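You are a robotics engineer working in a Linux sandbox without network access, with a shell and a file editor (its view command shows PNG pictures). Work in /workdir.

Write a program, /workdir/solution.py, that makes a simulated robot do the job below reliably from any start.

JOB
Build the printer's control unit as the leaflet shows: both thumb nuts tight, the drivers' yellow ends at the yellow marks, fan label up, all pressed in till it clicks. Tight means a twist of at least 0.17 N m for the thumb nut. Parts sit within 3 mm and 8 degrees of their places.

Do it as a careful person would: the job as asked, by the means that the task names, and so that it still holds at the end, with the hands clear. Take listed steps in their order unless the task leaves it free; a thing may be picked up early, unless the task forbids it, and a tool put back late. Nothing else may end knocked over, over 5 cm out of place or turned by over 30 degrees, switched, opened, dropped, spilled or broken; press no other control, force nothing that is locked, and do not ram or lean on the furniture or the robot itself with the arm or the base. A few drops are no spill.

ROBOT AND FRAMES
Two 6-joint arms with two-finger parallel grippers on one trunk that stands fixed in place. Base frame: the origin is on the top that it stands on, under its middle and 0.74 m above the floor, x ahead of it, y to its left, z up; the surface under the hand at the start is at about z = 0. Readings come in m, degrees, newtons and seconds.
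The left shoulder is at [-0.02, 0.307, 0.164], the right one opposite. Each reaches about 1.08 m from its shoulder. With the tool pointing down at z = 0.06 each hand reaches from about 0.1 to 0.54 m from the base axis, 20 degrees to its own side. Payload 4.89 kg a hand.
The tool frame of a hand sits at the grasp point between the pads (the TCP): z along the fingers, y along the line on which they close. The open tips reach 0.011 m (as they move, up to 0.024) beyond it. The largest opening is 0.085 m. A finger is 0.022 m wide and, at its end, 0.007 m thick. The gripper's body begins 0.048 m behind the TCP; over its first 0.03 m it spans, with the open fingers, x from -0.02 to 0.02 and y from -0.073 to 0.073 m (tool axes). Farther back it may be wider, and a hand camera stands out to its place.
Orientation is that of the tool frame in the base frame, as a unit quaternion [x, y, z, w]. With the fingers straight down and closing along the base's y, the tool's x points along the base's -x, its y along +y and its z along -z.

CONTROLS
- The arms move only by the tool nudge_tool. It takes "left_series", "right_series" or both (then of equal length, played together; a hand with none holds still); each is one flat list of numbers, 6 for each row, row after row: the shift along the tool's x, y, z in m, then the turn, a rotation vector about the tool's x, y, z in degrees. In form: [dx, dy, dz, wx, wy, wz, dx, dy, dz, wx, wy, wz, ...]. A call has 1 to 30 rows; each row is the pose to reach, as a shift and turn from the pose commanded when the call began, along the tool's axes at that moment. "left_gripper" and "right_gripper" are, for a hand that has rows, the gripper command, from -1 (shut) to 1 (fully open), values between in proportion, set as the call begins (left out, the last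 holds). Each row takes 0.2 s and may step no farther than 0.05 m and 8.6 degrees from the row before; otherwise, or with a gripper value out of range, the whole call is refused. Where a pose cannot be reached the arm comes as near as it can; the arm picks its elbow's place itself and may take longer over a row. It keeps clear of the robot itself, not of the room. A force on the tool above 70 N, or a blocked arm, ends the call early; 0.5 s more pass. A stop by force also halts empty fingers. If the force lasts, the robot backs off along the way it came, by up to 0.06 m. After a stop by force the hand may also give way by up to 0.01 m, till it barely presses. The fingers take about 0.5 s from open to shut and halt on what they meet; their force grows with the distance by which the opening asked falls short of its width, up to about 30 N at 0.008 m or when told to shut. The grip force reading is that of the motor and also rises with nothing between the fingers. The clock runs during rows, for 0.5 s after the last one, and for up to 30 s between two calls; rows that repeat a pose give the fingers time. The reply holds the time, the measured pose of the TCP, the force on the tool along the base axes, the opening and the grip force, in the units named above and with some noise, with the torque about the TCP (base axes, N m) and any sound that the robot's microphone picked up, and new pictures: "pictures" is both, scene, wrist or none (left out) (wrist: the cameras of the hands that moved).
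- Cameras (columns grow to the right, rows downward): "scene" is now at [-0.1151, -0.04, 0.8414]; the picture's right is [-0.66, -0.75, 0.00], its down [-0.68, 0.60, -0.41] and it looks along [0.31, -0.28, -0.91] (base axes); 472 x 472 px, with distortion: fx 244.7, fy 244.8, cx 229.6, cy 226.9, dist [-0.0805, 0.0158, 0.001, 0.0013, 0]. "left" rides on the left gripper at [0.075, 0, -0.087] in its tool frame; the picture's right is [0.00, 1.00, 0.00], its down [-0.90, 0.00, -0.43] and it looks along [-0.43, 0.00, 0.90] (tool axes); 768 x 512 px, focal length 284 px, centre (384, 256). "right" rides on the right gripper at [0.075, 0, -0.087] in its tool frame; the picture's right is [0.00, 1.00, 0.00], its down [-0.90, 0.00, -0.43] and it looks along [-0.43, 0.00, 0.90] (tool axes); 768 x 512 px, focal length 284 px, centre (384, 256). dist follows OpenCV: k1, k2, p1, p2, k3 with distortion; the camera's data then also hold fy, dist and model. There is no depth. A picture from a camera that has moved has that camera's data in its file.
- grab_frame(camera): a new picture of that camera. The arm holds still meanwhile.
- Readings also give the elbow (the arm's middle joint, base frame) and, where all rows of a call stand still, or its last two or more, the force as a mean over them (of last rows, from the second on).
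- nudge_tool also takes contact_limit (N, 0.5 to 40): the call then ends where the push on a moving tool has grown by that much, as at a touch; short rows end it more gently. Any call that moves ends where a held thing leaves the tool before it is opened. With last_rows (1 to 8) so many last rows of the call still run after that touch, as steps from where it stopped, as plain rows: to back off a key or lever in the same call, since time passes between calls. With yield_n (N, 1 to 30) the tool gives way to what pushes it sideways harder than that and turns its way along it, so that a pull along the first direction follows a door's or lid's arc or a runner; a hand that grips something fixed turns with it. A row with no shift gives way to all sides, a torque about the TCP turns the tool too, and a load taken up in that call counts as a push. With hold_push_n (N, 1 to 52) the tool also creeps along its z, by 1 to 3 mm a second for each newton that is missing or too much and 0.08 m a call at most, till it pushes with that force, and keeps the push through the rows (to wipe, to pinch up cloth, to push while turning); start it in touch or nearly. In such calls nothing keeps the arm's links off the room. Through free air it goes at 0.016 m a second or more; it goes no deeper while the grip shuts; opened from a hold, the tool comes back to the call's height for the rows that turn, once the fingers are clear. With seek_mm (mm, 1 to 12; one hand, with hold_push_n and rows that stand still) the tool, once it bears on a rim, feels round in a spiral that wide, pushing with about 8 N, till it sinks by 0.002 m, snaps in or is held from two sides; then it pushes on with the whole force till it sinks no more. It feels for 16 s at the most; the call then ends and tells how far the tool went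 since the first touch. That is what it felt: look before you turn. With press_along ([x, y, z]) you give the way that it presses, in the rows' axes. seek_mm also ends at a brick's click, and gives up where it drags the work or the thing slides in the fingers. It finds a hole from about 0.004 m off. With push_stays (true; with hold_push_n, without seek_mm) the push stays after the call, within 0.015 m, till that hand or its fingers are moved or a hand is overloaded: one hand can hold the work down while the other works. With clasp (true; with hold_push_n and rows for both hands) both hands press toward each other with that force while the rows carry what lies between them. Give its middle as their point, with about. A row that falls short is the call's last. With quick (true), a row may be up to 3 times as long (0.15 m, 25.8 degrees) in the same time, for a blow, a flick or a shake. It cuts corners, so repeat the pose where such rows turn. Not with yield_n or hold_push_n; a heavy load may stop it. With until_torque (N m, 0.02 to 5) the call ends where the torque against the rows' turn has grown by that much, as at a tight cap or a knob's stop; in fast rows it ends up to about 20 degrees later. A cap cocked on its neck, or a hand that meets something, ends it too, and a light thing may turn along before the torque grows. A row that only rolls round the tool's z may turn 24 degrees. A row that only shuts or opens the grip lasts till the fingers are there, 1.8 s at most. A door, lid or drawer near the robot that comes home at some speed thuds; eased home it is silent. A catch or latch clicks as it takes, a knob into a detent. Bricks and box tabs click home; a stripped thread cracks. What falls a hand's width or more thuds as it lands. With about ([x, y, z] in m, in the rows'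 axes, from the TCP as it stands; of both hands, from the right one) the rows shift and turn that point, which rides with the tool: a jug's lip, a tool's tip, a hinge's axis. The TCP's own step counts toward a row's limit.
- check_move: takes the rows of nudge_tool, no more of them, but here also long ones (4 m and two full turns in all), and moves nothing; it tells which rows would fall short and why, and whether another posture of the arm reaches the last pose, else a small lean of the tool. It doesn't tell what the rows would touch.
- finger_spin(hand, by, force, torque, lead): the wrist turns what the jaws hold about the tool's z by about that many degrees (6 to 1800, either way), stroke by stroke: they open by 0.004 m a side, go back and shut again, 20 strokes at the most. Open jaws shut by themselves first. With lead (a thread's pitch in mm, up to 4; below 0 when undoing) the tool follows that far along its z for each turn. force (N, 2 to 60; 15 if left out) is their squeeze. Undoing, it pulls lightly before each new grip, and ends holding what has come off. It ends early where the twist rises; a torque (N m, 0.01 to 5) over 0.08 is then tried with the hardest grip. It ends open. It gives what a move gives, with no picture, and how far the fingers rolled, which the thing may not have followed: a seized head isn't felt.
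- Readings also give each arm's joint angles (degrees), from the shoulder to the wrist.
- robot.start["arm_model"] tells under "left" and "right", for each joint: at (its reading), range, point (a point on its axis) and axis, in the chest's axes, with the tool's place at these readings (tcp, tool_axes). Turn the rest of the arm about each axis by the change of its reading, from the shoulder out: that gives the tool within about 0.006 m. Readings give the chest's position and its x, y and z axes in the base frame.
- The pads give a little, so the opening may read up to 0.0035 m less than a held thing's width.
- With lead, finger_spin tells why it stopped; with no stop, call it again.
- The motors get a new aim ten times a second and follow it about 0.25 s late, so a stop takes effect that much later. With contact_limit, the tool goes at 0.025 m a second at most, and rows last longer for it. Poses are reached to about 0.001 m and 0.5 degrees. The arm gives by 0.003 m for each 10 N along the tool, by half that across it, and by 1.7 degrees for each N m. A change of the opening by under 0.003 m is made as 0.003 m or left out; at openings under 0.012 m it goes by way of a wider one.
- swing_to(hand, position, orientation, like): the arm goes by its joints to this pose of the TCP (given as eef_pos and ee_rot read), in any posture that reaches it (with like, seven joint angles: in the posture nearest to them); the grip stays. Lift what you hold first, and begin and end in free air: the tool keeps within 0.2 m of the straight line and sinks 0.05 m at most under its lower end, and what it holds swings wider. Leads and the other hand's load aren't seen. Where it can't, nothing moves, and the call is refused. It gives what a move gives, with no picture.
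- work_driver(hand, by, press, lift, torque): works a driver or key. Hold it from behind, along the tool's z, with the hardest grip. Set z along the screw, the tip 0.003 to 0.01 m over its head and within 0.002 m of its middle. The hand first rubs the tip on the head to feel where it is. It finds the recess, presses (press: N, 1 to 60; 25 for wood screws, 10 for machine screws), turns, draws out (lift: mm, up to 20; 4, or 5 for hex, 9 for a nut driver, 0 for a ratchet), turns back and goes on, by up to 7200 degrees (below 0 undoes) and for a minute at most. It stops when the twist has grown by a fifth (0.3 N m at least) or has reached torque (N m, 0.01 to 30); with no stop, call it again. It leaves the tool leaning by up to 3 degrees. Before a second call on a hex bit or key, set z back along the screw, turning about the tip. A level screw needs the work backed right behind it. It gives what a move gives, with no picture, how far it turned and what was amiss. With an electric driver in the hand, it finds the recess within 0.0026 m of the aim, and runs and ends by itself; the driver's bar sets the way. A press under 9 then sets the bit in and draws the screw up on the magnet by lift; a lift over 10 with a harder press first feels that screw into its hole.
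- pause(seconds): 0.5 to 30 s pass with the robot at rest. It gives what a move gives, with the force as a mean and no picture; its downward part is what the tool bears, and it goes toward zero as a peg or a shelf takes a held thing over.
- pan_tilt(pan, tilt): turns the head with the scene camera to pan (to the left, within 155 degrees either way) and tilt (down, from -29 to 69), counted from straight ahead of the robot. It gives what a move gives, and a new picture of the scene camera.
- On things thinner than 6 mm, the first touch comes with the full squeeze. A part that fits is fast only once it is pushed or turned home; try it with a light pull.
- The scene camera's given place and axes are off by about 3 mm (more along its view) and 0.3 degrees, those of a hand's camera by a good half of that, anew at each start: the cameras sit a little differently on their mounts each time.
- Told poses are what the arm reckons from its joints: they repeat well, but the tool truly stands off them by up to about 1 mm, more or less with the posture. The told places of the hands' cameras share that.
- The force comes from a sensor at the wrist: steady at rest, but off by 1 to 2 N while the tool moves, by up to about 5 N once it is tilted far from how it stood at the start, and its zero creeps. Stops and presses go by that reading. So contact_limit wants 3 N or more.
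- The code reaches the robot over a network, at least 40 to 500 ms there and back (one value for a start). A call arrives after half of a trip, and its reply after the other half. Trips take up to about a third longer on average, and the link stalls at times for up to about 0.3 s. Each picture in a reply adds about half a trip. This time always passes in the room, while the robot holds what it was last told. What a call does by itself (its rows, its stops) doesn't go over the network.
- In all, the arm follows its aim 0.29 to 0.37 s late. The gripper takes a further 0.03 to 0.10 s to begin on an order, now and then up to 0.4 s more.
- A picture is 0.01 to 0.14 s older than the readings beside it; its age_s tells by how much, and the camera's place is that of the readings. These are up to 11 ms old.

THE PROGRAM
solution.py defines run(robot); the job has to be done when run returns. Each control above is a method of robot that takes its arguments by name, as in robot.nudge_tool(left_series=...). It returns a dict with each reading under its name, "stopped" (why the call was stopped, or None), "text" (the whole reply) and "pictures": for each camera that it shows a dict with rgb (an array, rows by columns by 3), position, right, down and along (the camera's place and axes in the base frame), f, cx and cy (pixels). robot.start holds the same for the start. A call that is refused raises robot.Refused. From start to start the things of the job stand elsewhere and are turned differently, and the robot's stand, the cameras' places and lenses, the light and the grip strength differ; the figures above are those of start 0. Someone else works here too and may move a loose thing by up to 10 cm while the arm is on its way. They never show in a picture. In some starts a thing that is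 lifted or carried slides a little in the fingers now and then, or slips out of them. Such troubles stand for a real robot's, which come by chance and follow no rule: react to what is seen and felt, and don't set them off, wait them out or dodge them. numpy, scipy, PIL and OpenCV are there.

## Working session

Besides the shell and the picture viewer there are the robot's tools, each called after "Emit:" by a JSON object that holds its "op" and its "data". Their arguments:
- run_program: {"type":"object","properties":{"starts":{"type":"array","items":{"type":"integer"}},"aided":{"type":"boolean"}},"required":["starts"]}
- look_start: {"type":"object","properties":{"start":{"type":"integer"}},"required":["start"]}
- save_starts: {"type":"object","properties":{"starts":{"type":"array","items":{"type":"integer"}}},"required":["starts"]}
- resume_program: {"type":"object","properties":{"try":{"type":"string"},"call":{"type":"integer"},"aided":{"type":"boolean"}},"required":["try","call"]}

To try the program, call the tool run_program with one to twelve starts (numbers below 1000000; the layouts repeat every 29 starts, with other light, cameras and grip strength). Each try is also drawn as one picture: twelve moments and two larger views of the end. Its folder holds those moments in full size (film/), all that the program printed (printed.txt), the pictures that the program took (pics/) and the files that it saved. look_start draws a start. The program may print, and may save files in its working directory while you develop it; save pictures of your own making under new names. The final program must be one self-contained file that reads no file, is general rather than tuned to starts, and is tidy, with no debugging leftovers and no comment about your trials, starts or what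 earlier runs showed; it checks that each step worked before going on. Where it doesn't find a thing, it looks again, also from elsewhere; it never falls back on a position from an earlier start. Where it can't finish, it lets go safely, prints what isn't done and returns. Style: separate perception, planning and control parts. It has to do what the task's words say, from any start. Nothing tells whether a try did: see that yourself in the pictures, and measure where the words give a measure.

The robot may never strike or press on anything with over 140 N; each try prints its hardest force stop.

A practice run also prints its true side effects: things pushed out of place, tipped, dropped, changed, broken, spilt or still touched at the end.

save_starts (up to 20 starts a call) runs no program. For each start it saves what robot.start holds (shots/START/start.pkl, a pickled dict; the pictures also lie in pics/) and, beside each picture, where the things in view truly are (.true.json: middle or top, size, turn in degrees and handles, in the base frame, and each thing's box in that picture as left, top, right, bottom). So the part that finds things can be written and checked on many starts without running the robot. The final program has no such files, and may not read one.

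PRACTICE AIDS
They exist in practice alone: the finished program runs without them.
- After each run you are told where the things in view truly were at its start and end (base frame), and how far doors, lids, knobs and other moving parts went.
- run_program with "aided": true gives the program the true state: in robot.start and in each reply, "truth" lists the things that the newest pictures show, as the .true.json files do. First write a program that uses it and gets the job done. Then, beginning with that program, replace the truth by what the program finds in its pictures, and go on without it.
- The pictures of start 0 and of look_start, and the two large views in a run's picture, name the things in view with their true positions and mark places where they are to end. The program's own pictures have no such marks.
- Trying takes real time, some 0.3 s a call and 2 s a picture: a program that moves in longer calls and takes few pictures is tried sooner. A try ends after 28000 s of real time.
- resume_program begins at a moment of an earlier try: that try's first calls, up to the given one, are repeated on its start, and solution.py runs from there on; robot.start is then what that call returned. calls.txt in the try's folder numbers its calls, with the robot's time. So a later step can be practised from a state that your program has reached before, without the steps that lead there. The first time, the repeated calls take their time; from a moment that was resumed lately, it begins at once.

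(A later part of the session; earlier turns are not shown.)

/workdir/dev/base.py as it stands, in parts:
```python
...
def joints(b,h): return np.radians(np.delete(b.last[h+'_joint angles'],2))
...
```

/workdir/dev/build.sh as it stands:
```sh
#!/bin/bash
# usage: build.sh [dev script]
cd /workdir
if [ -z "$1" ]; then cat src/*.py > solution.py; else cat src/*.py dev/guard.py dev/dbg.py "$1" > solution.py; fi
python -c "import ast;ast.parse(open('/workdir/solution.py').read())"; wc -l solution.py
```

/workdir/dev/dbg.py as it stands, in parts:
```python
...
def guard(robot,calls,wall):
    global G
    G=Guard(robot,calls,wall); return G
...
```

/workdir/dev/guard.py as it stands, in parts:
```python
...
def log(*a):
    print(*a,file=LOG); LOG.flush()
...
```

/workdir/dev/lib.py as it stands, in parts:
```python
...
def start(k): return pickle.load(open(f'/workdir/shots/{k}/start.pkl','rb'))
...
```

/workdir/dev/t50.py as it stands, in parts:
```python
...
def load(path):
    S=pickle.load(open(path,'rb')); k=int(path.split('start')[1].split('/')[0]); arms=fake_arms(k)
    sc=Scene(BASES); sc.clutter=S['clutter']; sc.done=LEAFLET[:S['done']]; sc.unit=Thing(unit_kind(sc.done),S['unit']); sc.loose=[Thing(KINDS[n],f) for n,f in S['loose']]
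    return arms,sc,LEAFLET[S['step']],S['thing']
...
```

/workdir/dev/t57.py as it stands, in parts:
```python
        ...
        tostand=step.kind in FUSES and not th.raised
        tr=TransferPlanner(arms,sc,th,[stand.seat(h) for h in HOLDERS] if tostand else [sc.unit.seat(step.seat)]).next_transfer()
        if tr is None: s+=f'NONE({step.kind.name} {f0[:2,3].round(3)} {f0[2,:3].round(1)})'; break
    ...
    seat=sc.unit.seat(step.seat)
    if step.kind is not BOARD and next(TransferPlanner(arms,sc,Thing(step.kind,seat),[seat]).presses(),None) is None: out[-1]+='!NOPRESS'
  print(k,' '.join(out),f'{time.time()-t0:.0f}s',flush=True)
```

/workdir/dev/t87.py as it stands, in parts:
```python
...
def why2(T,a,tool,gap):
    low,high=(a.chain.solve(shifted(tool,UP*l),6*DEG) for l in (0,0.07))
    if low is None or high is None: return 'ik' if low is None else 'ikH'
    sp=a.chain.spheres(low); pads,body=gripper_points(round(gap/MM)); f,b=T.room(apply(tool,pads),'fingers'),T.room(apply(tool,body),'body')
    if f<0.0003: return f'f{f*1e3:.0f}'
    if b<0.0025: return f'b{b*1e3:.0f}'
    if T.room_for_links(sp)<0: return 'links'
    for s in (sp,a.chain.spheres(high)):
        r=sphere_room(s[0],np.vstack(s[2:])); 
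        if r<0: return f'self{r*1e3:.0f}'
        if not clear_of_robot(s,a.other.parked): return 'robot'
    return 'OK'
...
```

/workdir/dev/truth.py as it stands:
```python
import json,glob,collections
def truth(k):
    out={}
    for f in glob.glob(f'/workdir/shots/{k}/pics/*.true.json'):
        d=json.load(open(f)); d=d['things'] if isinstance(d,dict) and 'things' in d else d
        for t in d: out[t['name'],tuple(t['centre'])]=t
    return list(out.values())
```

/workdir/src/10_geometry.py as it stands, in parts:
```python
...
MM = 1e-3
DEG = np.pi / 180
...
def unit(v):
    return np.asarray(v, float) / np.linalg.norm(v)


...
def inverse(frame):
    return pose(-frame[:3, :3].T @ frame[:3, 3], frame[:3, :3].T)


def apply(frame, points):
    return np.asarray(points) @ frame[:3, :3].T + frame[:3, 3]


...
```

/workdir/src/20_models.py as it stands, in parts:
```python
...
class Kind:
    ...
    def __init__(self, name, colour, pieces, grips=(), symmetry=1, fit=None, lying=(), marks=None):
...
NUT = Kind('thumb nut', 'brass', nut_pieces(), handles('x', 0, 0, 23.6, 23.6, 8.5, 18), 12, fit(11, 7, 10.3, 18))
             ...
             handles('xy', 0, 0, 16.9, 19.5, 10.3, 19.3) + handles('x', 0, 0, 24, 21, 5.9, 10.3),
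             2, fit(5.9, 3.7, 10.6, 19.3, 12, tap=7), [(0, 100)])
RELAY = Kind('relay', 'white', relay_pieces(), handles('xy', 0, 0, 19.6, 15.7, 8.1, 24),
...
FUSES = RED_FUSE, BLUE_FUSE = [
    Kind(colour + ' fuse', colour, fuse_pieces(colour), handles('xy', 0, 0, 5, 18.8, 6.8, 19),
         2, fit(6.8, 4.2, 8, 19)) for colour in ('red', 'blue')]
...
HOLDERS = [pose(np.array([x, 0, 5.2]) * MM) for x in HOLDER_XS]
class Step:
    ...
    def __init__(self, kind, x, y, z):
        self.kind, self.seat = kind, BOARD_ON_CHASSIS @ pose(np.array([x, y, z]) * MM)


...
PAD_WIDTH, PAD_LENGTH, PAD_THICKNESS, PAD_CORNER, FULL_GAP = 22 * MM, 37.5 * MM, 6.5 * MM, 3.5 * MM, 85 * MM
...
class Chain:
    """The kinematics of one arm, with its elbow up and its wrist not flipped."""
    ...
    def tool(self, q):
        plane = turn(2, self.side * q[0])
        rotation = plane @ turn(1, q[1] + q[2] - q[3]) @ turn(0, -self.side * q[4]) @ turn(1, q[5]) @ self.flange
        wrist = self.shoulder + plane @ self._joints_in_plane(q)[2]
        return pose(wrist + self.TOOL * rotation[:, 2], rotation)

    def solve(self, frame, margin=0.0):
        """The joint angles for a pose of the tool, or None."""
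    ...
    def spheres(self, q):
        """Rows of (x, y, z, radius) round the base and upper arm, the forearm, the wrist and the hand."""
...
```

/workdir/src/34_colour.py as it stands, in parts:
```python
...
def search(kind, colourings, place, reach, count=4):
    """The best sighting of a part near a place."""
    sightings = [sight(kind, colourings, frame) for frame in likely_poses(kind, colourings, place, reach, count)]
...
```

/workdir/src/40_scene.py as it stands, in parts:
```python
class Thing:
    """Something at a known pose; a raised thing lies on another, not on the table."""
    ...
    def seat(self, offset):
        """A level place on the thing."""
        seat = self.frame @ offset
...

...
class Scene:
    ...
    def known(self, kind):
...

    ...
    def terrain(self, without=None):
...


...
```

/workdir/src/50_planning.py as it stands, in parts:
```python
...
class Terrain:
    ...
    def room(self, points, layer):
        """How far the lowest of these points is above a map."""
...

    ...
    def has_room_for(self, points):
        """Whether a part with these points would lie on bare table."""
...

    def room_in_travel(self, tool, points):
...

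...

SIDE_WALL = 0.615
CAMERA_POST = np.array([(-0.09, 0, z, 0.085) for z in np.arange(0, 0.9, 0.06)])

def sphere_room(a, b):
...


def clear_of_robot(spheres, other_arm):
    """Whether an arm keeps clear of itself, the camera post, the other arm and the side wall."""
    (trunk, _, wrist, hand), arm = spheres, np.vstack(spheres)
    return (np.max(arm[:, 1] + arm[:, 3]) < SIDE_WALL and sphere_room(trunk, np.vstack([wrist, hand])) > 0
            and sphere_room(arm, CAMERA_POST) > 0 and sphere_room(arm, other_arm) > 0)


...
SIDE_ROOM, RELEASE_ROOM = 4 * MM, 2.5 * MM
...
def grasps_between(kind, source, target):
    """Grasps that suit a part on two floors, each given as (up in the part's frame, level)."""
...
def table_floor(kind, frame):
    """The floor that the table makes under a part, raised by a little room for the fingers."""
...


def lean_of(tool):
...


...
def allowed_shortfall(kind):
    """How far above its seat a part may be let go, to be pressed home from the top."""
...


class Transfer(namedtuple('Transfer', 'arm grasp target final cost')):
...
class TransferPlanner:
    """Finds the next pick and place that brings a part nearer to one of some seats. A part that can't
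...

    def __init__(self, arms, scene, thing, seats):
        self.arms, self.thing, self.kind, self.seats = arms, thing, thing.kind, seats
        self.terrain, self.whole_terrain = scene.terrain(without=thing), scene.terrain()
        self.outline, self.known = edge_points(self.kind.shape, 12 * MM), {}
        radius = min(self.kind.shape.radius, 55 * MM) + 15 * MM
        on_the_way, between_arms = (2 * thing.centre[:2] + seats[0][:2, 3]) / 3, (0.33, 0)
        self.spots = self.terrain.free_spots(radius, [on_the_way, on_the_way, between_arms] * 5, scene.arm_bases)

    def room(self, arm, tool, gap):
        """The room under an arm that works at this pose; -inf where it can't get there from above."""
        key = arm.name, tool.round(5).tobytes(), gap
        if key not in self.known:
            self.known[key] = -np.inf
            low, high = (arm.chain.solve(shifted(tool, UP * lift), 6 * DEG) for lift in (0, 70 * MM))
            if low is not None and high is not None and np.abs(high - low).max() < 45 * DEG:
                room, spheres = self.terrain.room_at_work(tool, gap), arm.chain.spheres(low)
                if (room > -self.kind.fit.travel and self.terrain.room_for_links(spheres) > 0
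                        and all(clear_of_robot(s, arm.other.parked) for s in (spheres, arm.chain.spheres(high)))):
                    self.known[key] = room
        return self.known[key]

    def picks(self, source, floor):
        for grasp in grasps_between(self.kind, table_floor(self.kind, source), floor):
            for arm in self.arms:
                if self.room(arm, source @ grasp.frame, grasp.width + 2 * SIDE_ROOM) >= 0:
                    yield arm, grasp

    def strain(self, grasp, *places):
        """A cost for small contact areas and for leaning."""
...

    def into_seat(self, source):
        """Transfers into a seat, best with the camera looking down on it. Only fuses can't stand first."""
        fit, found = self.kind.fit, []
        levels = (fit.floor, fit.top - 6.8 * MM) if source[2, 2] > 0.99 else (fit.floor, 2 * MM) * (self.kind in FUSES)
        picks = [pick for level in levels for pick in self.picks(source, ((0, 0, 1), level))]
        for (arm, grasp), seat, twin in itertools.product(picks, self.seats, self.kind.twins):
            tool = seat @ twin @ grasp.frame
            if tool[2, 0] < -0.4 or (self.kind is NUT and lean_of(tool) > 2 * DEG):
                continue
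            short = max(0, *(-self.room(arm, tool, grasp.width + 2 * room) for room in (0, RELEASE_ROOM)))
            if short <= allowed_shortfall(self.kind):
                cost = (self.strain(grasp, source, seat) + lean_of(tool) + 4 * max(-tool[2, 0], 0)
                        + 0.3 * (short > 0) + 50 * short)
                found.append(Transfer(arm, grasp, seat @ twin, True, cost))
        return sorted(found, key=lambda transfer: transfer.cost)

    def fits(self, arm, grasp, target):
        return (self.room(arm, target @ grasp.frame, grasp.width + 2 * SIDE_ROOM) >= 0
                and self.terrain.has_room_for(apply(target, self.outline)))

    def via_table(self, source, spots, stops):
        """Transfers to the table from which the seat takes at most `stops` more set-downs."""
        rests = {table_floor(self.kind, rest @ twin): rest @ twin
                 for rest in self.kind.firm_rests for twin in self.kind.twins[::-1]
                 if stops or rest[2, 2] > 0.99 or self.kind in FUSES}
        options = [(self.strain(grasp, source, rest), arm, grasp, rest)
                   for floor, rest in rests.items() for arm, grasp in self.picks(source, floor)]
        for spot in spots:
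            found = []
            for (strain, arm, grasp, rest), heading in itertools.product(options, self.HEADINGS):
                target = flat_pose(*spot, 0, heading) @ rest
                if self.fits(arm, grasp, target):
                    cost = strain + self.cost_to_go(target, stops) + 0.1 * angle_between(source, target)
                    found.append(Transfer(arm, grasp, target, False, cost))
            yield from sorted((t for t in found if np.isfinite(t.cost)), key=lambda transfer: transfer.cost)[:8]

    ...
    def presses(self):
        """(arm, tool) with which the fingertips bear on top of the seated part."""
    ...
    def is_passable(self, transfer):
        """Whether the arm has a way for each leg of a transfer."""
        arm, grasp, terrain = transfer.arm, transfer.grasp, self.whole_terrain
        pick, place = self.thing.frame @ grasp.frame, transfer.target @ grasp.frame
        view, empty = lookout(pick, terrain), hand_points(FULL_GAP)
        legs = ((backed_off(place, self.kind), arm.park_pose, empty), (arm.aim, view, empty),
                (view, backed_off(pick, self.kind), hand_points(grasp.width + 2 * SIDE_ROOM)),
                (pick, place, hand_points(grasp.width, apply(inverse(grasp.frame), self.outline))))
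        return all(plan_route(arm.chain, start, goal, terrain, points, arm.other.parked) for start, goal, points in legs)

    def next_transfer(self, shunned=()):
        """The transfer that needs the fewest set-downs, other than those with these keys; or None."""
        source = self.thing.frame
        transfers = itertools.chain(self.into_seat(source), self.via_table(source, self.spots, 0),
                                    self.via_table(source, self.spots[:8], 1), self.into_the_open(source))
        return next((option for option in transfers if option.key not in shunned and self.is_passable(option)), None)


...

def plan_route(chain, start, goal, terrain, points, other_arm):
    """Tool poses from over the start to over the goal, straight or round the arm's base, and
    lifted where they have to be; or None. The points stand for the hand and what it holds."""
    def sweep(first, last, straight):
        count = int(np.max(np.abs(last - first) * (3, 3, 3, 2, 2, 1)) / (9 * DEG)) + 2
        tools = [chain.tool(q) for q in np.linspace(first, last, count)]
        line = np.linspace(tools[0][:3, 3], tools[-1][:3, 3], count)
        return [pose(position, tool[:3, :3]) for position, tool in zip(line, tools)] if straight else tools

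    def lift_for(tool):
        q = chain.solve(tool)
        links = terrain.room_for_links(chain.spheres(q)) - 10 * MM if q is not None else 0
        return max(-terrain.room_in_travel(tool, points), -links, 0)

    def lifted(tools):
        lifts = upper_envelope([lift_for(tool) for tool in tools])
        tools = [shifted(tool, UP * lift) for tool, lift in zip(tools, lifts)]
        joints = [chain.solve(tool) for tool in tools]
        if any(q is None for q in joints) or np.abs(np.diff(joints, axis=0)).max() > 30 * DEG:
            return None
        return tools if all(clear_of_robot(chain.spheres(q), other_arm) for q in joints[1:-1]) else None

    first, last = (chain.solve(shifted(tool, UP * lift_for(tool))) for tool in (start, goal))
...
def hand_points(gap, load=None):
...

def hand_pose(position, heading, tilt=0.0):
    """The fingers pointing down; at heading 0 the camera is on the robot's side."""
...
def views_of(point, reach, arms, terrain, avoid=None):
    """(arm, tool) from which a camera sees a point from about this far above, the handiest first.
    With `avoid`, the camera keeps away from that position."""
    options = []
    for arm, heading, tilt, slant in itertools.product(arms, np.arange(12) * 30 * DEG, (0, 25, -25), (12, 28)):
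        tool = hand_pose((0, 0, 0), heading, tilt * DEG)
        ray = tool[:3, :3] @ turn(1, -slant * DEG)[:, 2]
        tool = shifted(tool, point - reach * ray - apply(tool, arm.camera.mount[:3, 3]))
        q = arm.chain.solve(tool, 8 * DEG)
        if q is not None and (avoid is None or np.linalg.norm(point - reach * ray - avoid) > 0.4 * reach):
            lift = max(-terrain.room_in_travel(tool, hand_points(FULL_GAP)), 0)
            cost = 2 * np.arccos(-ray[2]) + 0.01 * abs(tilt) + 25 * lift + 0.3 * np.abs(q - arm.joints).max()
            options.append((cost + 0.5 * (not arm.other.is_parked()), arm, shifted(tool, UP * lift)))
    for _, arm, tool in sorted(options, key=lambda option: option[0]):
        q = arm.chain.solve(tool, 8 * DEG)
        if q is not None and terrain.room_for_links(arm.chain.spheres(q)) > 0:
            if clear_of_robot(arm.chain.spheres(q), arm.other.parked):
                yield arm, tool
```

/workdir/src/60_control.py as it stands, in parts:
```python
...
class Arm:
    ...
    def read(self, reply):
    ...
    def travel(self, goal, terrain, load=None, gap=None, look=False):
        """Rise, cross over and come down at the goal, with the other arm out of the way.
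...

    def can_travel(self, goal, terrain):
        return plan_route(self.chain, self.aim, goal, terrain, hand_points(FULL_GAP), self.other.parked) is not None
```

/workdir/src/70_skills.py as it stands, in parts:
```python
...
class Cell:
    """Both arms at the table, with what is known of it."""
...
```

```bash
cd /workdir; cat > dev/t109.py <<'E'
exec(open('/workdir/dev/lib.py').read())
S=start(19); CH={h:Chain(h,S) for h in('left','right')}
O=pickle.load(open('/workdir/runs/021_start19/cal.pkl','rb'))
R=[]
for o in O:
    if o['i']!=1: continue
    r=o['row'] if o['row'] is not None else int(np.argmin(o['C'][:,1])); q=o['qs'][r]; a=np.vstack(CH[o['arm']].spheres(q))
    d=np.linalg.norm(a[:,None,:3]-CAMERA_POST[:,:3],axis=2)-a[:,3:]-CAMERA_POST[:,3]; i=np.unravel_index(np.argmin(d),d.shape)[0]
    R.append((i,o['arm'][0],'FAIL' if o['row'] is not None else 'pass',round(d.min()*1e3),a[i,:3].round(2).tolist()))
for r in sorted(R): print(*r,end=' | ')
print(); print([len(s) for s in CH['left'].spheres(np.zeros(6))])
E
python dev/t109.py
```

```text
17 l pass -20 [-0.05, 0.13, 0.48] | 17 l pass -18 [-0.04, 0.12, 0.48] | 17 l pass -13 [0.01, 0.1, 0.47] | 17 r pass -13 [-0.03, -0.13, 0.49] | 31 l FAIL -52 [-0.0, 0.02, 0.3] | 31 l FAIL -49 [0.0, 0.02, 0.31] | 31 l FAIL -49 [-0.0, 0.02, 0.33] | 31 l FAIL -36 [0.01, -0.01, 0.28] | 31 l FAIL -33 [-0.0, -0.07, 0.24] | 31 l FAIL -32 [-0.02, -0.09, 0.28] | 31 l FAIL -32 [0.01, 0.05, 0.27] | 31 l FAIL -26 [-0.01, -0.08, 0.15] | 31 l FAIL -24 [0.02, -0.03, 0.27] | 31 l FAIL -21 [0.03, 0.03, 0.18] | 31 l FAIL -15 [0.03, -0.0, 0.21] | 31 l FAIL -4 [0.02, 0.07, 0.27] | 31 l FAIL 3 [0.05, 0.04, 0.3] | 31 l FAIL 9 [0.06, 0.04, 0.29] | 31 l pass -61 [-0.08, -0.08, 0.24] | 31 l pass -48 [0.0, -0.02, 0.36] | 31 l pass -30 [0.02, 0.03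, 0.3] | 31 l pass -24 [-0.03, -0.1, 0.28] | 31 l pass -22 [0.01, -0.07, 0.35] | 31 l pass -22 [0.03, 0.01, 0.26] | 31 l pass -16 [0.01, -0.08, 0.29] | 31 r FAIL -52 [-0.01, 0.03, 0.34] | 31 r FAIL -34 [0.02, 0.01, 0.29] | 31 r FAIL -27 [0.02, 0.03, 0.25] | 31 r FAIL -25 [0.02, -0.03, 0.35] | 31 r FAIL -13 [0.04, -0.01, 0.17] | 31 r FAIL -8 [0.04, -0.02, 0.27] | 31 r FAIL 4 [0.03, -0.08, 0.3] | 31 r pass -42 [0.01, 0.0, 0.3] | 31 r pass -33 [0.02, 0.02, 0.29] | 31 r pass -16 [0.04, -0.01, 0.29] | 31 r pass -15 [0.04, -0.02, 0.36] | 33 l FAIL -29 [0.01, 0.02, 0.26] | 33 l FAIL 25 [0.05, 0.07, 0.17] | 33 r FAIL -41 [0.0, -0.02, 0.3] | 33 r pass -34 [0.01, -0.02, 0.29] | 34 l pass -28 [0.01, 0.02, 0.31] | 35 l FAIL -30 [0.01, 0.02, 0.29] | 35 l pass -33 [-0.02, 0.06, 0.36] | 35 l pass -15 [0.0, 0.07, 0.36] | 35 r FAIL -44 [-0.02, -0.04, 0.31] | 35 r FAIL -36 [-0.0, -0.03, 0.28] | 35 r FAIL -27 [-0.0, -0.05, 0.22] | 35 r FAIL -24 [-0.0, -0.06, 0.24] | 35 r FAIL -8 [0.02, -0.04, 0.21] | 35 r pass -34 [-0.04, -0.08, 0.26] | 35 r pass -22 [0.02, 0.02, 0.3] | 40 l FAIL -43 [-0.01, -0.03, 0.17] | 40 l FAIL -24 [0.02, 0.01, 0.18] | 40 l FAIL -17 [0.02, 0.01, 0.14] | 40 l pass -37 [0.0, -0.03, 0.17] | 40 l pass -28 [0.0, 0.04, 0.17] | 40 l pass -27 [-0.01, 0.07, 0.23] | 40 r FAIL -26 [0.01, -0.03, 0.15] | 40 r FAIL -25 [0.01, -0.04, 0.21] | 40 r FAIL 1 [0.01, -0.09, 0.14] | 40 r pass -30 [0.01, -0.0, 0.24] | 40 r pass -17 [0.02, -0.02, 0.19] | 40 r pass -16 [0.01, -0.06, 0.14] | 40 r pass -16 [0.01, -0.06, 0.19] | 40 r pass -13 [-0.04, -0.11, 0.19] | 42 l FAIL -34 [-0.01, -0.02, 0.19] | 42 l FAIL -28 [-0.0, -0.03, 0.16] | 42 l FAIL -21 [0.0, -0.02, 0.16] | 42 l pass -17 [0.01, 0.02, 0.17] | 42 r FAIL -28 [-0.01, 0.03, 0.14] | 42 r FAIL -14 [0.01, 0.01, 0.15] | 42 r FAIL -12 [0.02,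 -0.0, 0.19] | 42 r pass -34 [-0.02, -0.04, 0.13] | 43 l FAIL 13 [0.04, -0.02, 0.11] | 44 l FAIL -19 [0.01, -0.03, 0.11] | 44 l FAIL 22 [0.04, -0.04, 0.04] | 44 r FAIL 30 [0.06, 0.0, 0.05] | 45 l FAIL -14 [0.01, -0.01, 0.21] | 45 r FAIL -25 [-0.0, 0.03, 0.16] | 45 r FAIL -23 [0.0, 0.02, 0.17] | 45 r FAIL -22 [0.01, -0.0, 0.18] | 45 r FAIL -20 [0.01, -0.0, 0.17] | 45 r FAIL -18 [0.01, 0.01, 0.16] | 45 r FAIL -13 [0.01, 0.01, 0.16] | 45 r FAIL -11 [0.01, 0.03, 0.19] | 45 r FAIL -8 [0.01, -0.04, 0.14] | 45 r FAIL 14 [0.03, 0.04, 0.13] | 45 r FAIL 17 [0.05, 0.01, 0.13] | 47 l FAIL 28 [0.05, -0.03, 0.04] | 47 r pass -24 [-0.02, -0.07, 0.11] | 
[18, 10, 7, 13]
```

View /workdir/runs/021_start19/film.png

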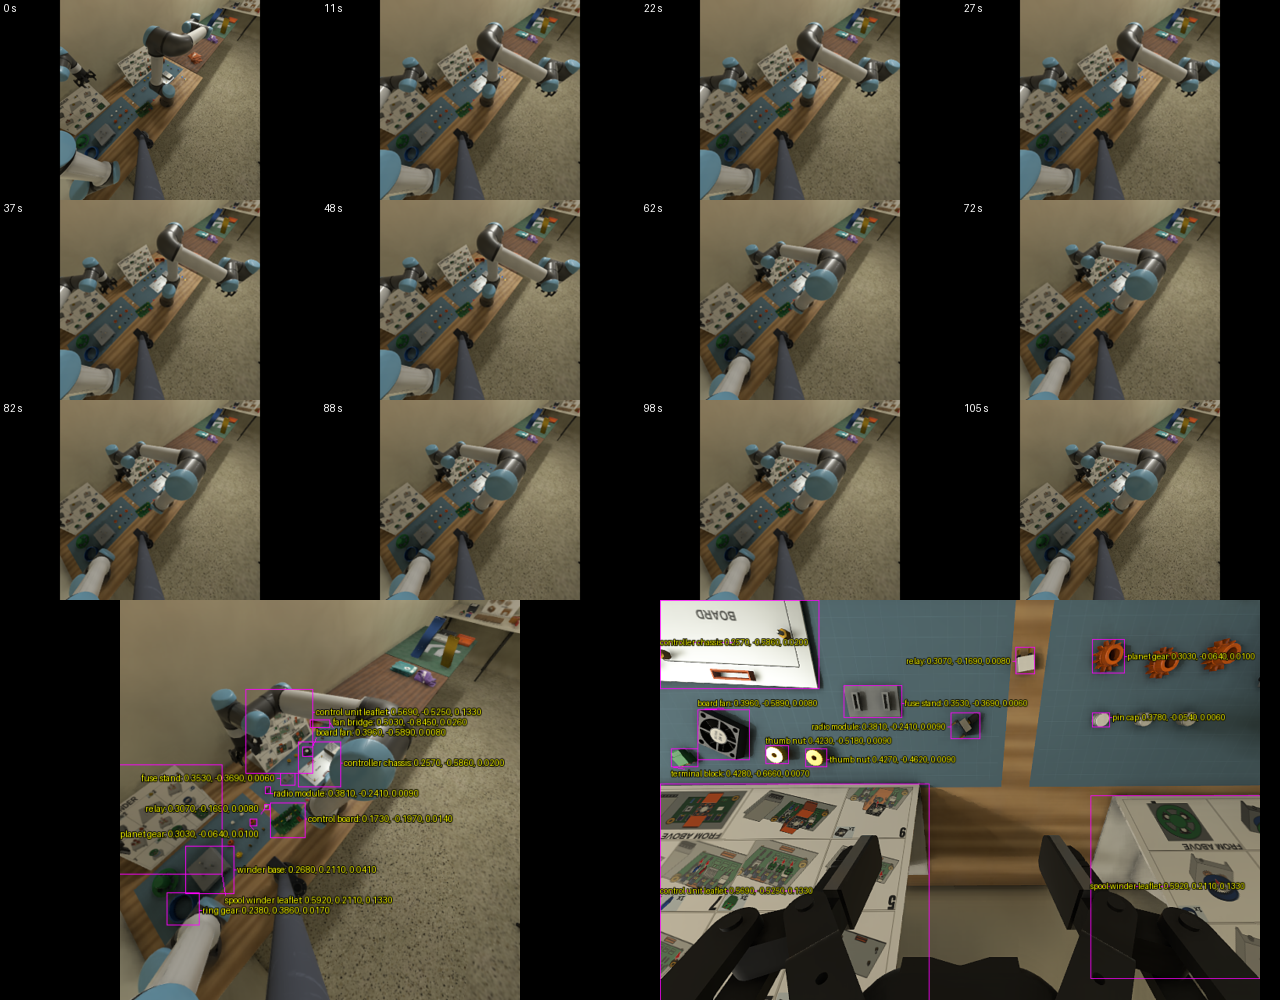

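```bash
cd /workdir; cat > dev/x13.py <<'E'
def run(robot):
    cv2.setNumThreads(1); g=guard(robot,600,600); cell=Cell(g); terrain=cell.scene.terrain(); rng=np.random.default_rng(1); OUT=[]
    arm=cell.arms[0]
    arm.travel(hand_pose((0.42,-0.25,0.2),0),terrain)
    def clear(q):
        sp=arm.chain.spheres(q); a=np.vstack(sp); o=arm.other.spheres()
        return np.array([sphere_room(sp[0],np.vstack(sp[2:])),sphere_room(a,CAMERA_POST),sphere_room(a,o)])
    for y in (-0.25,-0.3,-0.35,-0.4,-0.43,-0.456,-0.47):
      for z in (0.04,0.11):
        for hd in (90,150):
          for tilt in (0,-20):
            tools=[hand_pose((x,y,z),hd*DEG,tilt*DEG) for x in np.linspace(0.28,0.1,19)]
            qs=[arm.chain.solve(t) for t in tools]
            if any(q is None for q in qs): continue
            qs=[*np.linspace(arm.joints,qs[0],11)[1:-1],*qs]
            moves=[inverse(arm.aim)@arm.chain.tool(p) for p in qs]
            rows=[(*m[:3,3],*Rotation.from_matrix(m[:3,:3]).as_rotvec(degrees=True)) for m in moves]
            try: r=g.check_move(**{arm.name+'_series':np.ravel(rows).tolist()})
            except robot.Refused as e: log('refused',e); continue
            m=re.search(r'\(row (\d+): ([^;]*);',r['text']); i=int(m.group(1))-1 if m else len(qs)-1
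            sp=arm.chain.spheres(qs[i])
            log(y,z,hd,tilt,'x',round(arm.chain.tool(qs[i])[0,3],3),m and m.group(2)[-12:],np.round(clear(qs[i])[1:]*1e3),sp[0][-1,:3].round(3))
E
dev/build.sh dev/x13.py
```

```text
2351 solution.py
```

Emit:
{"op": "run_program", "data": {"starts": [19]}}

```text
start 19: the program ran to its end; ended at 15 s after 36 calls; force stops 0; side effects: none; picture: runs/022_start19/film.png
truly, at the start (base frame, m): controller chassis middle [0.257, -0.586, 0.02], turned -93.0 degrees; control board middle [0.173, -0.197, 0.014], turned -98.0 degrees; stepper driver middle [0.112, -0.813, 0.007], turned 160.0 degrees; stepper driver middle [0.209, -0.878, 0.012], turned -98.0 degrees; stepper driver middle [0.061, -0.8, 0.007], turned -15.0 degrees; stepper driver middle [0.397, -0.748, 0.007], turned -76.0 degrees; stepper driver middle [0.302, -0.839, 0.007], turned -63.0 degrees; terminal block middle [0.105, -0.6, 0.007], turned 87.0 degrees; terminal block middle [0.371, -0.861, 0.007], turned -135.0 degrees; terminal block middle [0.428, -0.666, 0.007], turned 109.0 degrees; blade fuse middle [0.128, -0.51, 0.003], turned -62.0 degrees; radio module middle [0.381, -0.241, 0.009], turned -145.0 degrees; thumb nut middle [0.423, -0.518, 0.009], turned -53.0 degrees; thumb nut middle [0.427, -0.462, 0.009], turned 115.0 degrees; fan bridge middle [0.503, -0.845, 0.026], turned -43.0 degrees; board fan middle [0.396, -0.589, 0.008], turned 150.0 degrees
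truly, at the end (base frame, m): controller chassis middle [0.257, -0.586, 0.02], turned -93.0 degrees; control board middle [0.173, -0.197, 0.014], turned -98.0 degrees; stepper driver middle [0.112, -0.813, 0.007], turned 160.0 degrees; stepper driver middle [0.061, -0.8, 0.007], turned -15.0 degrees; terminal block middle [0.105, -0.6, 0.007], turned 87.0 degrees; relay middle [0.307, -0.169, 0.008], turned 99.0 degrees; radio module middle [0.381, -0.241, 0.009], turned -145.0 degrees; thumb nut middle [0.427, -0.462, 0.009], turned 115.0 degrees; fan bridge middle [0.503, -0.845, 0.026], turned -43.0 degrees; board fan middle [0.396, -0.589, 0.008], turned 150.0 degrees; fuse stand middle [0.353, -0.369, 0.006], turned -90.0 degrees; pin cap middle [0.378, -0.054, 0.006], turned 90.0 degrees; planet gear middle [0.303, -0.064, 0.01], turned -68.0 degrees; pin cap middle [0.378, 0.006, 0.006], turned 90.0 degrees; control unit leaflet middle [0.569, -0.525, 0.133], turned -90.0 degrees; planet gear middle [0.311, 0.006, 0.01], turned -79.0 degrees
```

```bash
cd /workdir; cat runs/022_start19/log.txt
```

```text
-0.25 0.04 90 0 x 0.1 None [ 22. -12.] [-0.007  0.152  0.514]
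-0.25 0.04 90 -20 x 0.12 he other arm [-14. -25.] [0.006 0.1   0.47 ]
-0.25 0.04 150 0 x 0.295 he shoulder) [ 55. 151.] [0.076 0.124 0.497]
-0.25 0.04 150 -20 x 0.295 he shoulder) [ 68. 160.] [0.111 0.095 0.464]
-0.25 0.11 90 0 x 0.1 None [44. -3.] [-0.015  0.182  0.533]
-0.25 0.11 90 -20 x 0.13 he other arm [ -1. -19.] [0.005 0.119 0.487]
-0.25 0.11 150 0 x 0.294 he shoulder) [ 61. 154.] [0.064 0.146 0.515]
-0.25 0.11 150 -20 x 0.294 he shoulder) [ 68. 160.] [0.102 0.109 0.481]
-0.3 0.04 90 0 x 0.14 he other arm [  2. -21.] [0.013 0.116 0.486]
-0.3 0.04 90 -20 x 0.15 he other arm [-23. -20.] [0.022 0.064 0.429]
-0.3 0.04 150 0 x 0.295 he shoulder) [ 45. 130.] [0.081 0.099 0.472]
-0.3 0.04 150 -20 x 0.295 he shoulder) [ 60. 142.] [0.117 0.068 0.431]
-0.3 0.11 90 0 x 0.13 he other arm [ 18. -19.] [0.001 0.142 0.507]
-0.3 0.11 90 -20 x 0.15 he other arm [-17. -20.] [0.018 0.078 0.446]
-0.3 0.11 150 0 x 0.295 he shoulder) [ 46. 137.] [0.071 0.117 0.49 ]
-0.3 0.11 150 -20 x 0.295 he shoulder) [ 59. 142.] [0.11  0.079 0.446]
-0.35 0.04 90 0 x 0.2 robot's body [3. 7.] [0.043 0.077 0.448]
-0.35 0.04 90 -20 x 0.21 robot's body [-7. -1.] [0.054 0.022 0.365]
-0.35 0.04 150 0 x 0.296 he shoulder) [ 38. 109.] [0.086 0.072 0.441]
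-0.35 0.04 150 -20 x 0.296 he shoulder) [ 53. 131.] [0.123 0.039 0.385]
-0.35 0.11 90 0 x 0.18 he other arm [ 1. -2.] [0.028 0.098 0.471]
-0.35 0.11 90 -20 x 0.19 he other arm [-15. -15.] [0.043 0.031 0.38 ]
-0.35 0.11 150 0 x 0.296 he shoulder) [ 38. 116.] [0.079 0.086 0.458]
-0.35 0.11 150 -20 x 0.296 he shoulder) [ 52. 131.] [0.12  0.044 0.396]
-0.4 0.04 90 0 x 0.22 robot's body [1. 2.] [0.056 0.044 0.402]
-0.4 0.04 150 0 x 0.297 he shoulder) [30. 95.] [0.091 0.044 0.401]
-0.4 0.11 90 0 x 0.21 he other arm [-4. -3.] [0.047 0.057 0.422]
-0.4 0.11 150 0 x 0.297 he shoulder) [ 32. 102.] [0.087 0.053 0.416]
-0.43 0.04 90 0 x 0.22 robot's body [-4. -2.] [0.058 0.024 0.369]
-0.43 0.04 150 0 x 0.299 he shoulder) [26. 85.] [0.095 0.025 0.368]
-0.43 0.11 90 0 x 0.21 he other arm [ -6. -13.] [0.051 0.034 0.386]
-0.43 0.11 150 0 x 0.299 he shoulder) [26. 85.] [0.092 0.031 0.378]
-0.456 0.04 90 0 x 0.22 robot's body [ -8. -10.] [0.061 0.006 0.33 ]
-0.456 0.04 150 0 x 0.3 he shoulder) [23. 80.] [0.099 0.007 0.325]
```

```bash
cd /workdir; cat > dev/ed.py <<'E'
def sub(f,a,b):
    f='/workdir/src/'+[x for x in __import__('os').listdir('/workdir/src') if x.startswith(f)][0]
    s=open(f).read(); assert s.count(a)==1,(f,a,s.count(a)); open(f,'w').write(s.replace(a,b))
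E
python - <<'E'
exec(open('/workdir/dev/ed.py').read())
sub('50',"CAMERA_POST = np.array([(-0.09, 0, z, 0.085) for z in np.arange(0, 0.9, 0.06)])","CAMERA_POST = np.array([(-0.09, 0, z, 0.063) for z in np.arange(0, 0.9, 0.06)] + [(-0.04, 0, 0.04, 0.04)])")
sub('50','''def clear_of_robot(spheres, other_arm):
    """Whether an arm keeps clear of itself, the camera post, the other arm and the side wall."""
    (trunk, _, wrist, hand), arm = spheres, np.vstack(spheres)
    return (np.max(arm[:, 1] + arm[:, 3]) < SIDE_WALL and sphere_room(trunk, np.vstack([wrist, hand])) > 0
            and sphere_room(arm, CAMERA_POST) > 0 and sphere_room(arm, other_arm) > 0)
''','''def robot_room(spheres, other_arm):
    """How far an arm keeps from itself, the camera post, the other arm and the side wall."""
    trunk, outer, arm = spheres[0], np.vstack(spheres[2:]), np.vstack(spheres)
    return min(sphere_room(trunk, outer) + 4 * MM, sphere_room(outer, CAMERA_POST) - 28 * MM,
               sphere_room(arm, np.vstack([CAMERA_POST, other_arm])), SIDE_WALL - np.max(arm[:, 1] + arm[:, 3]))
''')
sub('50',"and all(clear_of_robot(s, arm.other.parked) for s in (spheres, arm.chain.spheres(high)))):","and all(robot_room(s, arm.other.parked) > self.margin for s in (spheres, arm.chain.spheres(high)))):")
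sub('50','''    def __init__(self, arms, scene, thing, seats):
        self.arms, self.thing, self.kind, self.seats = arms, thing, thing.kind, seats
''','''    def __init__(self, arms, scene, thing, seats, margin):
        self.arms, self.thing, self.kind, self.seats, self.margin = arms, thing, thing.kind, seats, margin
''')
sub('50',"return all(plan_route(arm.chain, start, goal, terrain, points, arm.other.parked) for start, goal, points in legs)","return all(plan_route(arm.chain, start, goal, terrain, points, arm.other.parked, self.margin)\n                   for start, goal, points in legs)")
sub('50','def plan_route(chain, start, goal, terrain, points, other_arm):','def plan_route(chain, start, goal, terrain, points, other_arm, margin):')
sub('50',"        return tools if all(clear_of_robot(chain.spheres(q), other_arm) for q in joints[1:-1]) else None\n","""        rooms = [robot_room(chain.spheres(q), other_arm) for q in joints]
        return tools if min(rooms) >= min(margin, rooms[0] - 3 * MM, rooms[-1] - 3 * MM) else None
""")
sub('50',"            if clear_of_robot(arm.chain.spheres(q), arm.other.parked):","            if robot_room(arm.chain.spheres(q), arm.other.parked) > 20 * MM:")
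sub('50',"SIDE_WALL = 0.615\n","SIDE_WALL, MARGINS = 0.615, (14 * MM, 0, -8 * MM)\n")
E
grep -n "plan_route\|TransferPlanner(" src/*.py dev/dbg.py; cat dev/t50.py | head -20; cat dev/t90.py
```

```text
src/50_planning.py:335:        return all(plan_route(arm.chain, start, goal, terrain, points, arm.other.parked, self.margin)
src/50_planning.py:354:def plan_route(chain, start, goal, terrain, points, other_arm, margin):
src/60_control.py:146:        route = plan_route(self.chain, self.aim, goal, terrain, points, self.other.spheres())
src/60_control.py:163:        return plan_route(self.chain, self.aim, goal, terrain, hand_points(FULL_GAP), self.other.parked) is not None
src/70_skills.py:212:        presses = TransferPlanner(arms, self.scene, Thing(kind, seat), [seat]).presses()
src/70_skills.py:223:        planner = TransferPlanner(self.arms, self.scene, hold.thing, [hold.thing.frame])
src/80_job.py:36:            planner = TransferPlanner(self.cell.arms, self.scene, thing, [base.seat(offset) for offset in offsets])
exec(open('/workdir/dev/lib.py').read())
def load(path):
    S=pickle.load(open(path,'rb')); k=int(path.split('start')[1].split('/')[0]); arms=fake_arms(k)
    sc=Scene(BASES); sc.clutter=S['clutter']; sc.done=LEAFLET[:S['done']]; sc.unit=Thing(unit_kind(sc.done),S['unit']); sc.loose=[Thing(KINDS[n],f) for n,f in S['loose']]
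    return arms,sc,LEAFLET[S['step']],S['thing']
def hm(T,marks=()):
    im=cv2.applyColorMap(np.uint8(np.clip(np.sqrt(T.coarse/0.3),0,1)*255),cv2.COLORMAP_JET)[...,::-1].copy()
    for m in marks: c=((m[:2]-MAP_LOW)/MAP_CELL).astype(int); cv2.circle(im,(int(c[1]),int(c[0])),3,(255,255,255),1)
    return im[::-1,::-1][25:225,40:440]
if __name__=='__main__':
  ims=[]
  for path in sorted(glob.glob('/workdir/runs/011_start*/state*.pkl')):
    arms,sc,step,f=load(path); kind=step.kind; T=sc.terrain(); P=TransferPlanner(arms,T,kind,sc.seat(step))
    print(path[14:],kind.name,f[:3,3],f[2,:3].round(1),round(yaw_of(f)/DEG),'unit',sc.unit.frame[:2,3],round(yaw_of(sc.unit.frame)/DEG))
    from collections import Counter
    C=Counter()
    for rest in kind.firm_rests:
      for tw in kind.twins[:4]:
        for g in grasps_between(kind,table_floor(kind,f),table_floor(kind,rest@tw)):
          for a in arms:
import sys; CASES=[tuple(map(int,a.split(':'))) for a in sys.argv[1:]]; sys.argv[1:]=['x']
exec(open('/workdir/dev/t57.py').read())
def upto(K,I):
    sc=scene_of(K); arms=fake_arms(K)
    for i,step in enumerate(LEAFLET):
        ths=[t for t in sc.loose if t.kind is step.kind]
        if i==I: return sc,arms,ths[0],step
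        if ths: sc.loose.remove(ths[0])
        sc.tick_off(step)
def legs(P,transfer):
    arm, grasp, terrain = transfer.arm, transfer.grasp, P.whole_terrain
    pick, place = P.thing.frame @ grasp.frame, transfer.target @ grasp.frame
    view, empty = lookout(pick, terrain), hand_points(FULL_GAP)
    L = ((backed_off(place, P.kind), arm.park_pose, empty), (arm.aim, view, empty),(view, backed_off(pick, P.kind), hand_points(grasp.width + 2 * SIDE_ROOM)),(pick, place, hand_points(grasp.width, apply(inverse(grasp.frame), P.outline))))
    return arm.name[0]+''.join(str(int(bool(plan_route(arm.chain, a, b, terrain, p, arm.other.parked)))) for a,b,p in L)
for K,I in CASES:
    sc,arms,th,step=upto(K,I); kind=th.kind; print('==',K,I,kind.name)
    for j in range(4):
        seats=[sc.known(STAND)[0].seat(h) for h in HOLDERS] if kind in FUSES else [sc.unit.seat(step.seat)]
        P=TransferPlanner(arms,sc,th,seats); s=th.frame; print(' at',th.centre,s[2,:3],round(yaw_of(s)/DEG),'spots',np.round(P.spots[:4],2).tolist())
        for name,g in (('seat',P.into_seat(s)),('t0',P.via_table(s,P.spots,0)),('t1',P.via_table(s,P.spots[:8],1)),('open',P.into_the_open(s))):
            c=Counter(legs(P,t) for t in itertools.islice(g,12)); print('   ',name,dict(c),flush=True)
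            if any(k.endswith('1111') for k in c): break
        tr=P.next_transfer()
        if tr is None or tr.final: break
        th.frame=kind.settled(tr.target)
```

```bash
cd /workdir; python - <<'E'
exec(open('/workdir/dev/ed.py').read())
sub('50',"""        rooms = [robot_room(chain.spheres(q), other_arm) for q in joints]
        return tools if min(rooms) >= min(margin, rooms[0] - 3 * MM, rooms[-1] - 3 * MM) else None
""","""        return tools if all(robot_room(chain.spheres(q), other_arm) > margin for q in joints[1:]) else None
""")
sub('50',"SIDE_WALL, MARGINS = 0.615, (14 * MM, 0, -8 * MM)\n","SIDE_WALL, WIDE, NARROW, LAST_RESORT = 0.615, 14 * MM, -2 * MM, -9 * MM\n")
sub('50',"        return max(-terrain.room_in_travel(tool, points), -links, 0)\n","        return max(min(margin, 0) - min(terrain.room_in_travel(tool, points), links), 0)\n")
sub('50',"if q is not None else 0\n","if q is not None else np.inf\n")
sub('60',"""        route = plan_route(self.chain, self.aim, goal, terrain, points, self.other.spheres())
        if route is None:""","""        route = next(filter(None, (plan_route(self.chain, self.aim, goal, terrain, points, self.other.spheres(), margin)
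                                   for margin in (WIDE, NARROW, LAST_RESORT))), None)
        if route is None:""")
sub('60',"""    def can_travel(self, goal, terrain):
        return plan_route(self.chain, self.aim, goal, terrain, hand_points(FULL_GAP), self.other.parked) is not None""",
"""    def can_travel(self, goal, terrain, load=None):
        points = hand_points(FULL_GAP) if load is None else hand_points(self.gap, load)
        return plan_route(self.chain, self.aim, goal, terrain, points, self.other.parked, NARROW) is not None""")
sub('70',"""        presses = TransferPlanner(arms, self.scene, Thing(kind, seat), [seat]).presses()
""","""        presses = (press for margin in (WIDE, NARROW)
                   for press in TransferPlanner(arms, self.scene, Thing(kind, seat), [seat], margin).presses())
""")
sub('70',"planner = TransferPlanner(self.arms, self.scene, hold.thing, [hold.thing.frame])","planner = TransferPlanner(self.arms, self.scene, hold.thing, [hold.thing.frame], NARROW)")
sub('80',"""            planner = TransferPlanner(self.cell.arms, self.scene, thing, [base.seat(offset) for offset in offsets])
            shunned = [key for key, count in self.failures.items() if count > 1]
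            transfer = planner.next_transfer(shunned) or (planner.next_transfer() if shunned else None)
            if transfer:
                return planner, transfer, base
""","""            seats, failed = [base.seat(offset) for offset in offsets], [key for key, n in self.failures.items() if n > 1]
            planners = [TransferPlanner(self.cell.arms, self.scene, thing, seats, margin) for margin in (WIDE, NARROW)]
            for shunned, planner in itertools.product([failed, []] if failed else [[]], planners):
                if transfer := planner.next_transfer(shunned):
                    return planner, transfer, base
""")
s=open('/workdir/dev/t57.py').read()
s=s.replace("tr=TransferPlanner(arms,sc,th,[stand.seat(h) for h in HOLDERS] if tostand else [sc.unit.seat(step.seat)]).next_transfer()","seats=[stand.seat(h) for h in HOLDERS] if tostand else [sc.unit.seat(step.seat)]; tr=TransferPlanner(arms,sc,th,seats,WIDE).next_transfer()\n        if tr is None: s+='~'; tr=TransferPlanner(arms,sc,th,seats,NARROW).next_transfer()")
s=s.replace("Thing(step.kind,seat),[seat])","Thing(step.kind,seat),[seat],NARROW)")
open('/workdir/dev/t57.py','w').write(s)
s=open('/workdir/dev/t90.py').read().replace("arm.other.parked)","arm.other.parked,NARROW)").replace("sc,th,seats)","sc,th,seats,NARROW)"); open('/workdir/dev/t90.py','w').write(s)
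s=open('/workdir/dev/t87.py').read().replace("if not clear_of_robot(s,a.other.parked): return 'robot'","if robot_room(s,a.other.parked)<NARROW: return f'robot{robot_room(s,a.other.parked)*1e3:.0f}'").replace("if r<0:","if r<-0.006:"); open('/workdir/dev/t87.py','w').write(s)
E
time (python dev/t57.py 4 19 22 > /tmp/a.txt & python dev/t57.py 2 14 26 27 > /tmp/b.txt; wait); cat /tmp/a.txt /tmp/b.txt
```

```text
Still running in the background as job /tmp/bash_jobs.1000/1a56760b0ae8 (pid 18508).
```

```bash
cat /tmp/a.txt /tmp/b.txt; pgrep -af t57
```

```text
4 l l l ~r~r~l35[457s] rll20 rll35 rl35 rll rl!NOPRESS ll35 rrr20 rl rl l42>l Rll56>l rr20 r35 479s
2 l20 rl r rr rr rr20 rr rr rr!NOPRESS rr rr20 rr35 rr20 Rrrr42>r r42>r rr r 32s
14 r r r rrr r rr20 Rrrr rrr20 Rlrr!NOPRESS ll rrr rr20 rr ll42>l l42>r20 r r 16s
26 l l r rr Rrrr rrr rrr rrr20 ll rl rrr rr20 rr20 r42>l ll42>l rr20 r 16s
27 l l l rrr rrr rr rrr rr Rlll l rrr20 rr20 rr35 l42>l l42>l rrr r 14s
```

```bash
cd /workdir; pkill -f t57.py; python - <<'E'
exec(open('/workdir/dev/ed.py').read())
s=open('/workdir/src/50_planning.py').read()
a=s.index("    def into_seat(self, source):"); b=s.index("    def fits(self, arm, grasp, target):")
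s=s[:a]+'''    def seatings(self, floor):
        """Transfers that suit a seat, best with the camera looking down on it, for a part that lies on
        this floor. Only fuses can't stand first."""
        if floor not in self.known:
            fit, found = self.kind.fit, self.known.setdefault(floor, [])
            levels = (fit.floor, fit.top - 6.8 * MM) if floor[0][2] > 0.99 else (fit.floor, 2 * MM) * (self.kind in FUSES)
            grasps = [grasp for level in levels for grasp in grasps_between(self.kind, floor, ((0, 0, 1), level))]
            for grasp, arm, seat, twin in itertools.product(grasps, self.arms, self.seats, self.kind.twins):
                tool = seat @ twin @ grasp.frame
                if tool[2, 0] > -0.4 and (self.kind is not NUT or lean_of(tool) < 2 * DEG):
                    short = max(0, *(-self.room(arm, tool, grasp.width + 2 * room) for room in (0, RELEASE_ROOM)))
                    cost = lean_of(tool) + 4 * max(-tool[2, 0], 0) + 0.3 * (short > 0) + 50 * short
                    if short <= allowed_shortfall(self.kind):
                        found.append(Transfer(arm, grasp, seat @ twin, True, cost))
        return self.known[floor]

    def into_seat(self, source):
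        found = [option._replace(cost=option.cost + self.strain(option.grasp, source, option.target))
                 for option in self.seatings(table_floor(self.kind, source)) if self.can_pick(source, *option[:2])]
        return sorted(found, key=lambda transfer: transfer.cost)

'''+s[b:]
open('/workdir/src/50_planning.py','w').write(s)
sub('50','''    def picks(self, source, floor):
        for grasp in grasps_between(self.kind, table_floor(self.kind, source), floor):
            for arm in self.arms:
                if self.room(arm, source @ grasp.frame, grasp.width + 2 * SIDE_ROOM) >= 0:
                    yield arm, grasp
''','''    def can_pick(self, source, arm, grasp):
        return self.room(arm, source @ grasp.frame, grasp.width + 2 * SIDE_ROOM) >= 0
''')
sub('50','''        return (self.room(arm, target @ grasp.frame, grasp.width + 2 * SIDE_ROOM) >= 0
                and self.terrain.has_room_for(apply(target, self.outline)))
''','''        return self.can_pick(target, arm, grasp) and self.terrain.has_room_for(apply(target, self.outline))
''')
sub('50','''        rests = {table_floor(self.kind, rest @ twin): rest @ twin
                 for rest in self.kind.firm_rests for twin in self.kind.twins[::-1]
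                 if stops or rest[2, 2] > 0.99 or self.kind in FUSES}
        options = [(self.strain(grasp, source, rest), arm, grasp, rest)
                   for floor, rest in rests.items() for arm, grasp in self.picks(source, floor)]
''','''        options = [(self.strain(grasp, source, rest), arm, grasp, rest)
                   for floor, rest in self.rests.items() if stops or self.seatings(floor)
                   for grasp in grasps_between(self.kind, table_floor(self.kind, source), floor)
                   for arm in self.arms if self.can_pick(source, arm, grasp)]
''')
sub('50','''        radius = min(self.kind.shape.radius, 55 * MM) + 15 * MM
''','''        self.rests = {table_floor(self.kind, rest @ twin): rest @ twin
                      for rest in self.kind.firm_rests for twin in self.kind.twins[::-1]}
        radius = min(self.kind.shape.radius, 55 * MM) + 15 * MM
''')
sub('50',"            if self.room(arm, source @ grasp.frame, grasp.width + 2 * SIDE_ROOM) >= 0:\n","            if self.can_pick(source, arm, grasp):\n")
sub('50','''        source = self.thing.frame
        transfers =''','''        source = self.thing.frame
        if not any(map(self.seatings, self.rests)):
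            return None
        transfers =''')
sub('20',"fit(5.9, 3.7, 10.6, 19.3, 12, tap=7)","fit(5.9, 3.7, 10.6, 19.3, 13.5, tap=7)")
E
time (timeout 200 python dev/t57.py 4 22 > /tmp/a.txt & timeout 200 python dev/t57.py 2 14 19 > /tmp/b.txt; wait); cat /tmp/a.txt /tmp/b.txt
```

```text
4 l l l ~r~r~l35 rll20 rll35 rl35 rll rl ll35 rrr20 rl rl l42>l Rll56>l rr20 r35 21s
22 l20 l l rrr rr rr20 rr20 rrr20 ll lr rl rrr20 ll l49>~NONE(red fuse [ 0.416 -0.07 ] [1. 0. 0.]) l49>~NONE(blue fuse [ 0.37  -0.243] [1. 0. 0.]) rr20 r20 13s
2 l20 rl r rr rr rr20 rr rr rr rr rr20 rr35 rr20 Rrrr42>~NONE(red fuse [ 0.081 -0.53 ] [1. 0. 0.]) r42>r rr r 29s
14 r r r rrr r rr20 Rrrr rrr20 Rlrr ll rrr rr20 rr ll42>~NONE(red fuse [ 0.498 -0.17 ] [1. 0. 0.]) l42>r20 r r 13s
19 r ~l~l r rrr rr rr r rr rr ll20 rrr20 ~r~r35 rr35 Rll42>~NONE(red fuse [ 0.182 -0.348] [1. 0. 0.]) ~NONE(blue fuse [ 0.134 -0.519] [1. 0. 0.]) - r 33s
real	1m17.827s
user	1m51.678s
sys	0m1.436s
```

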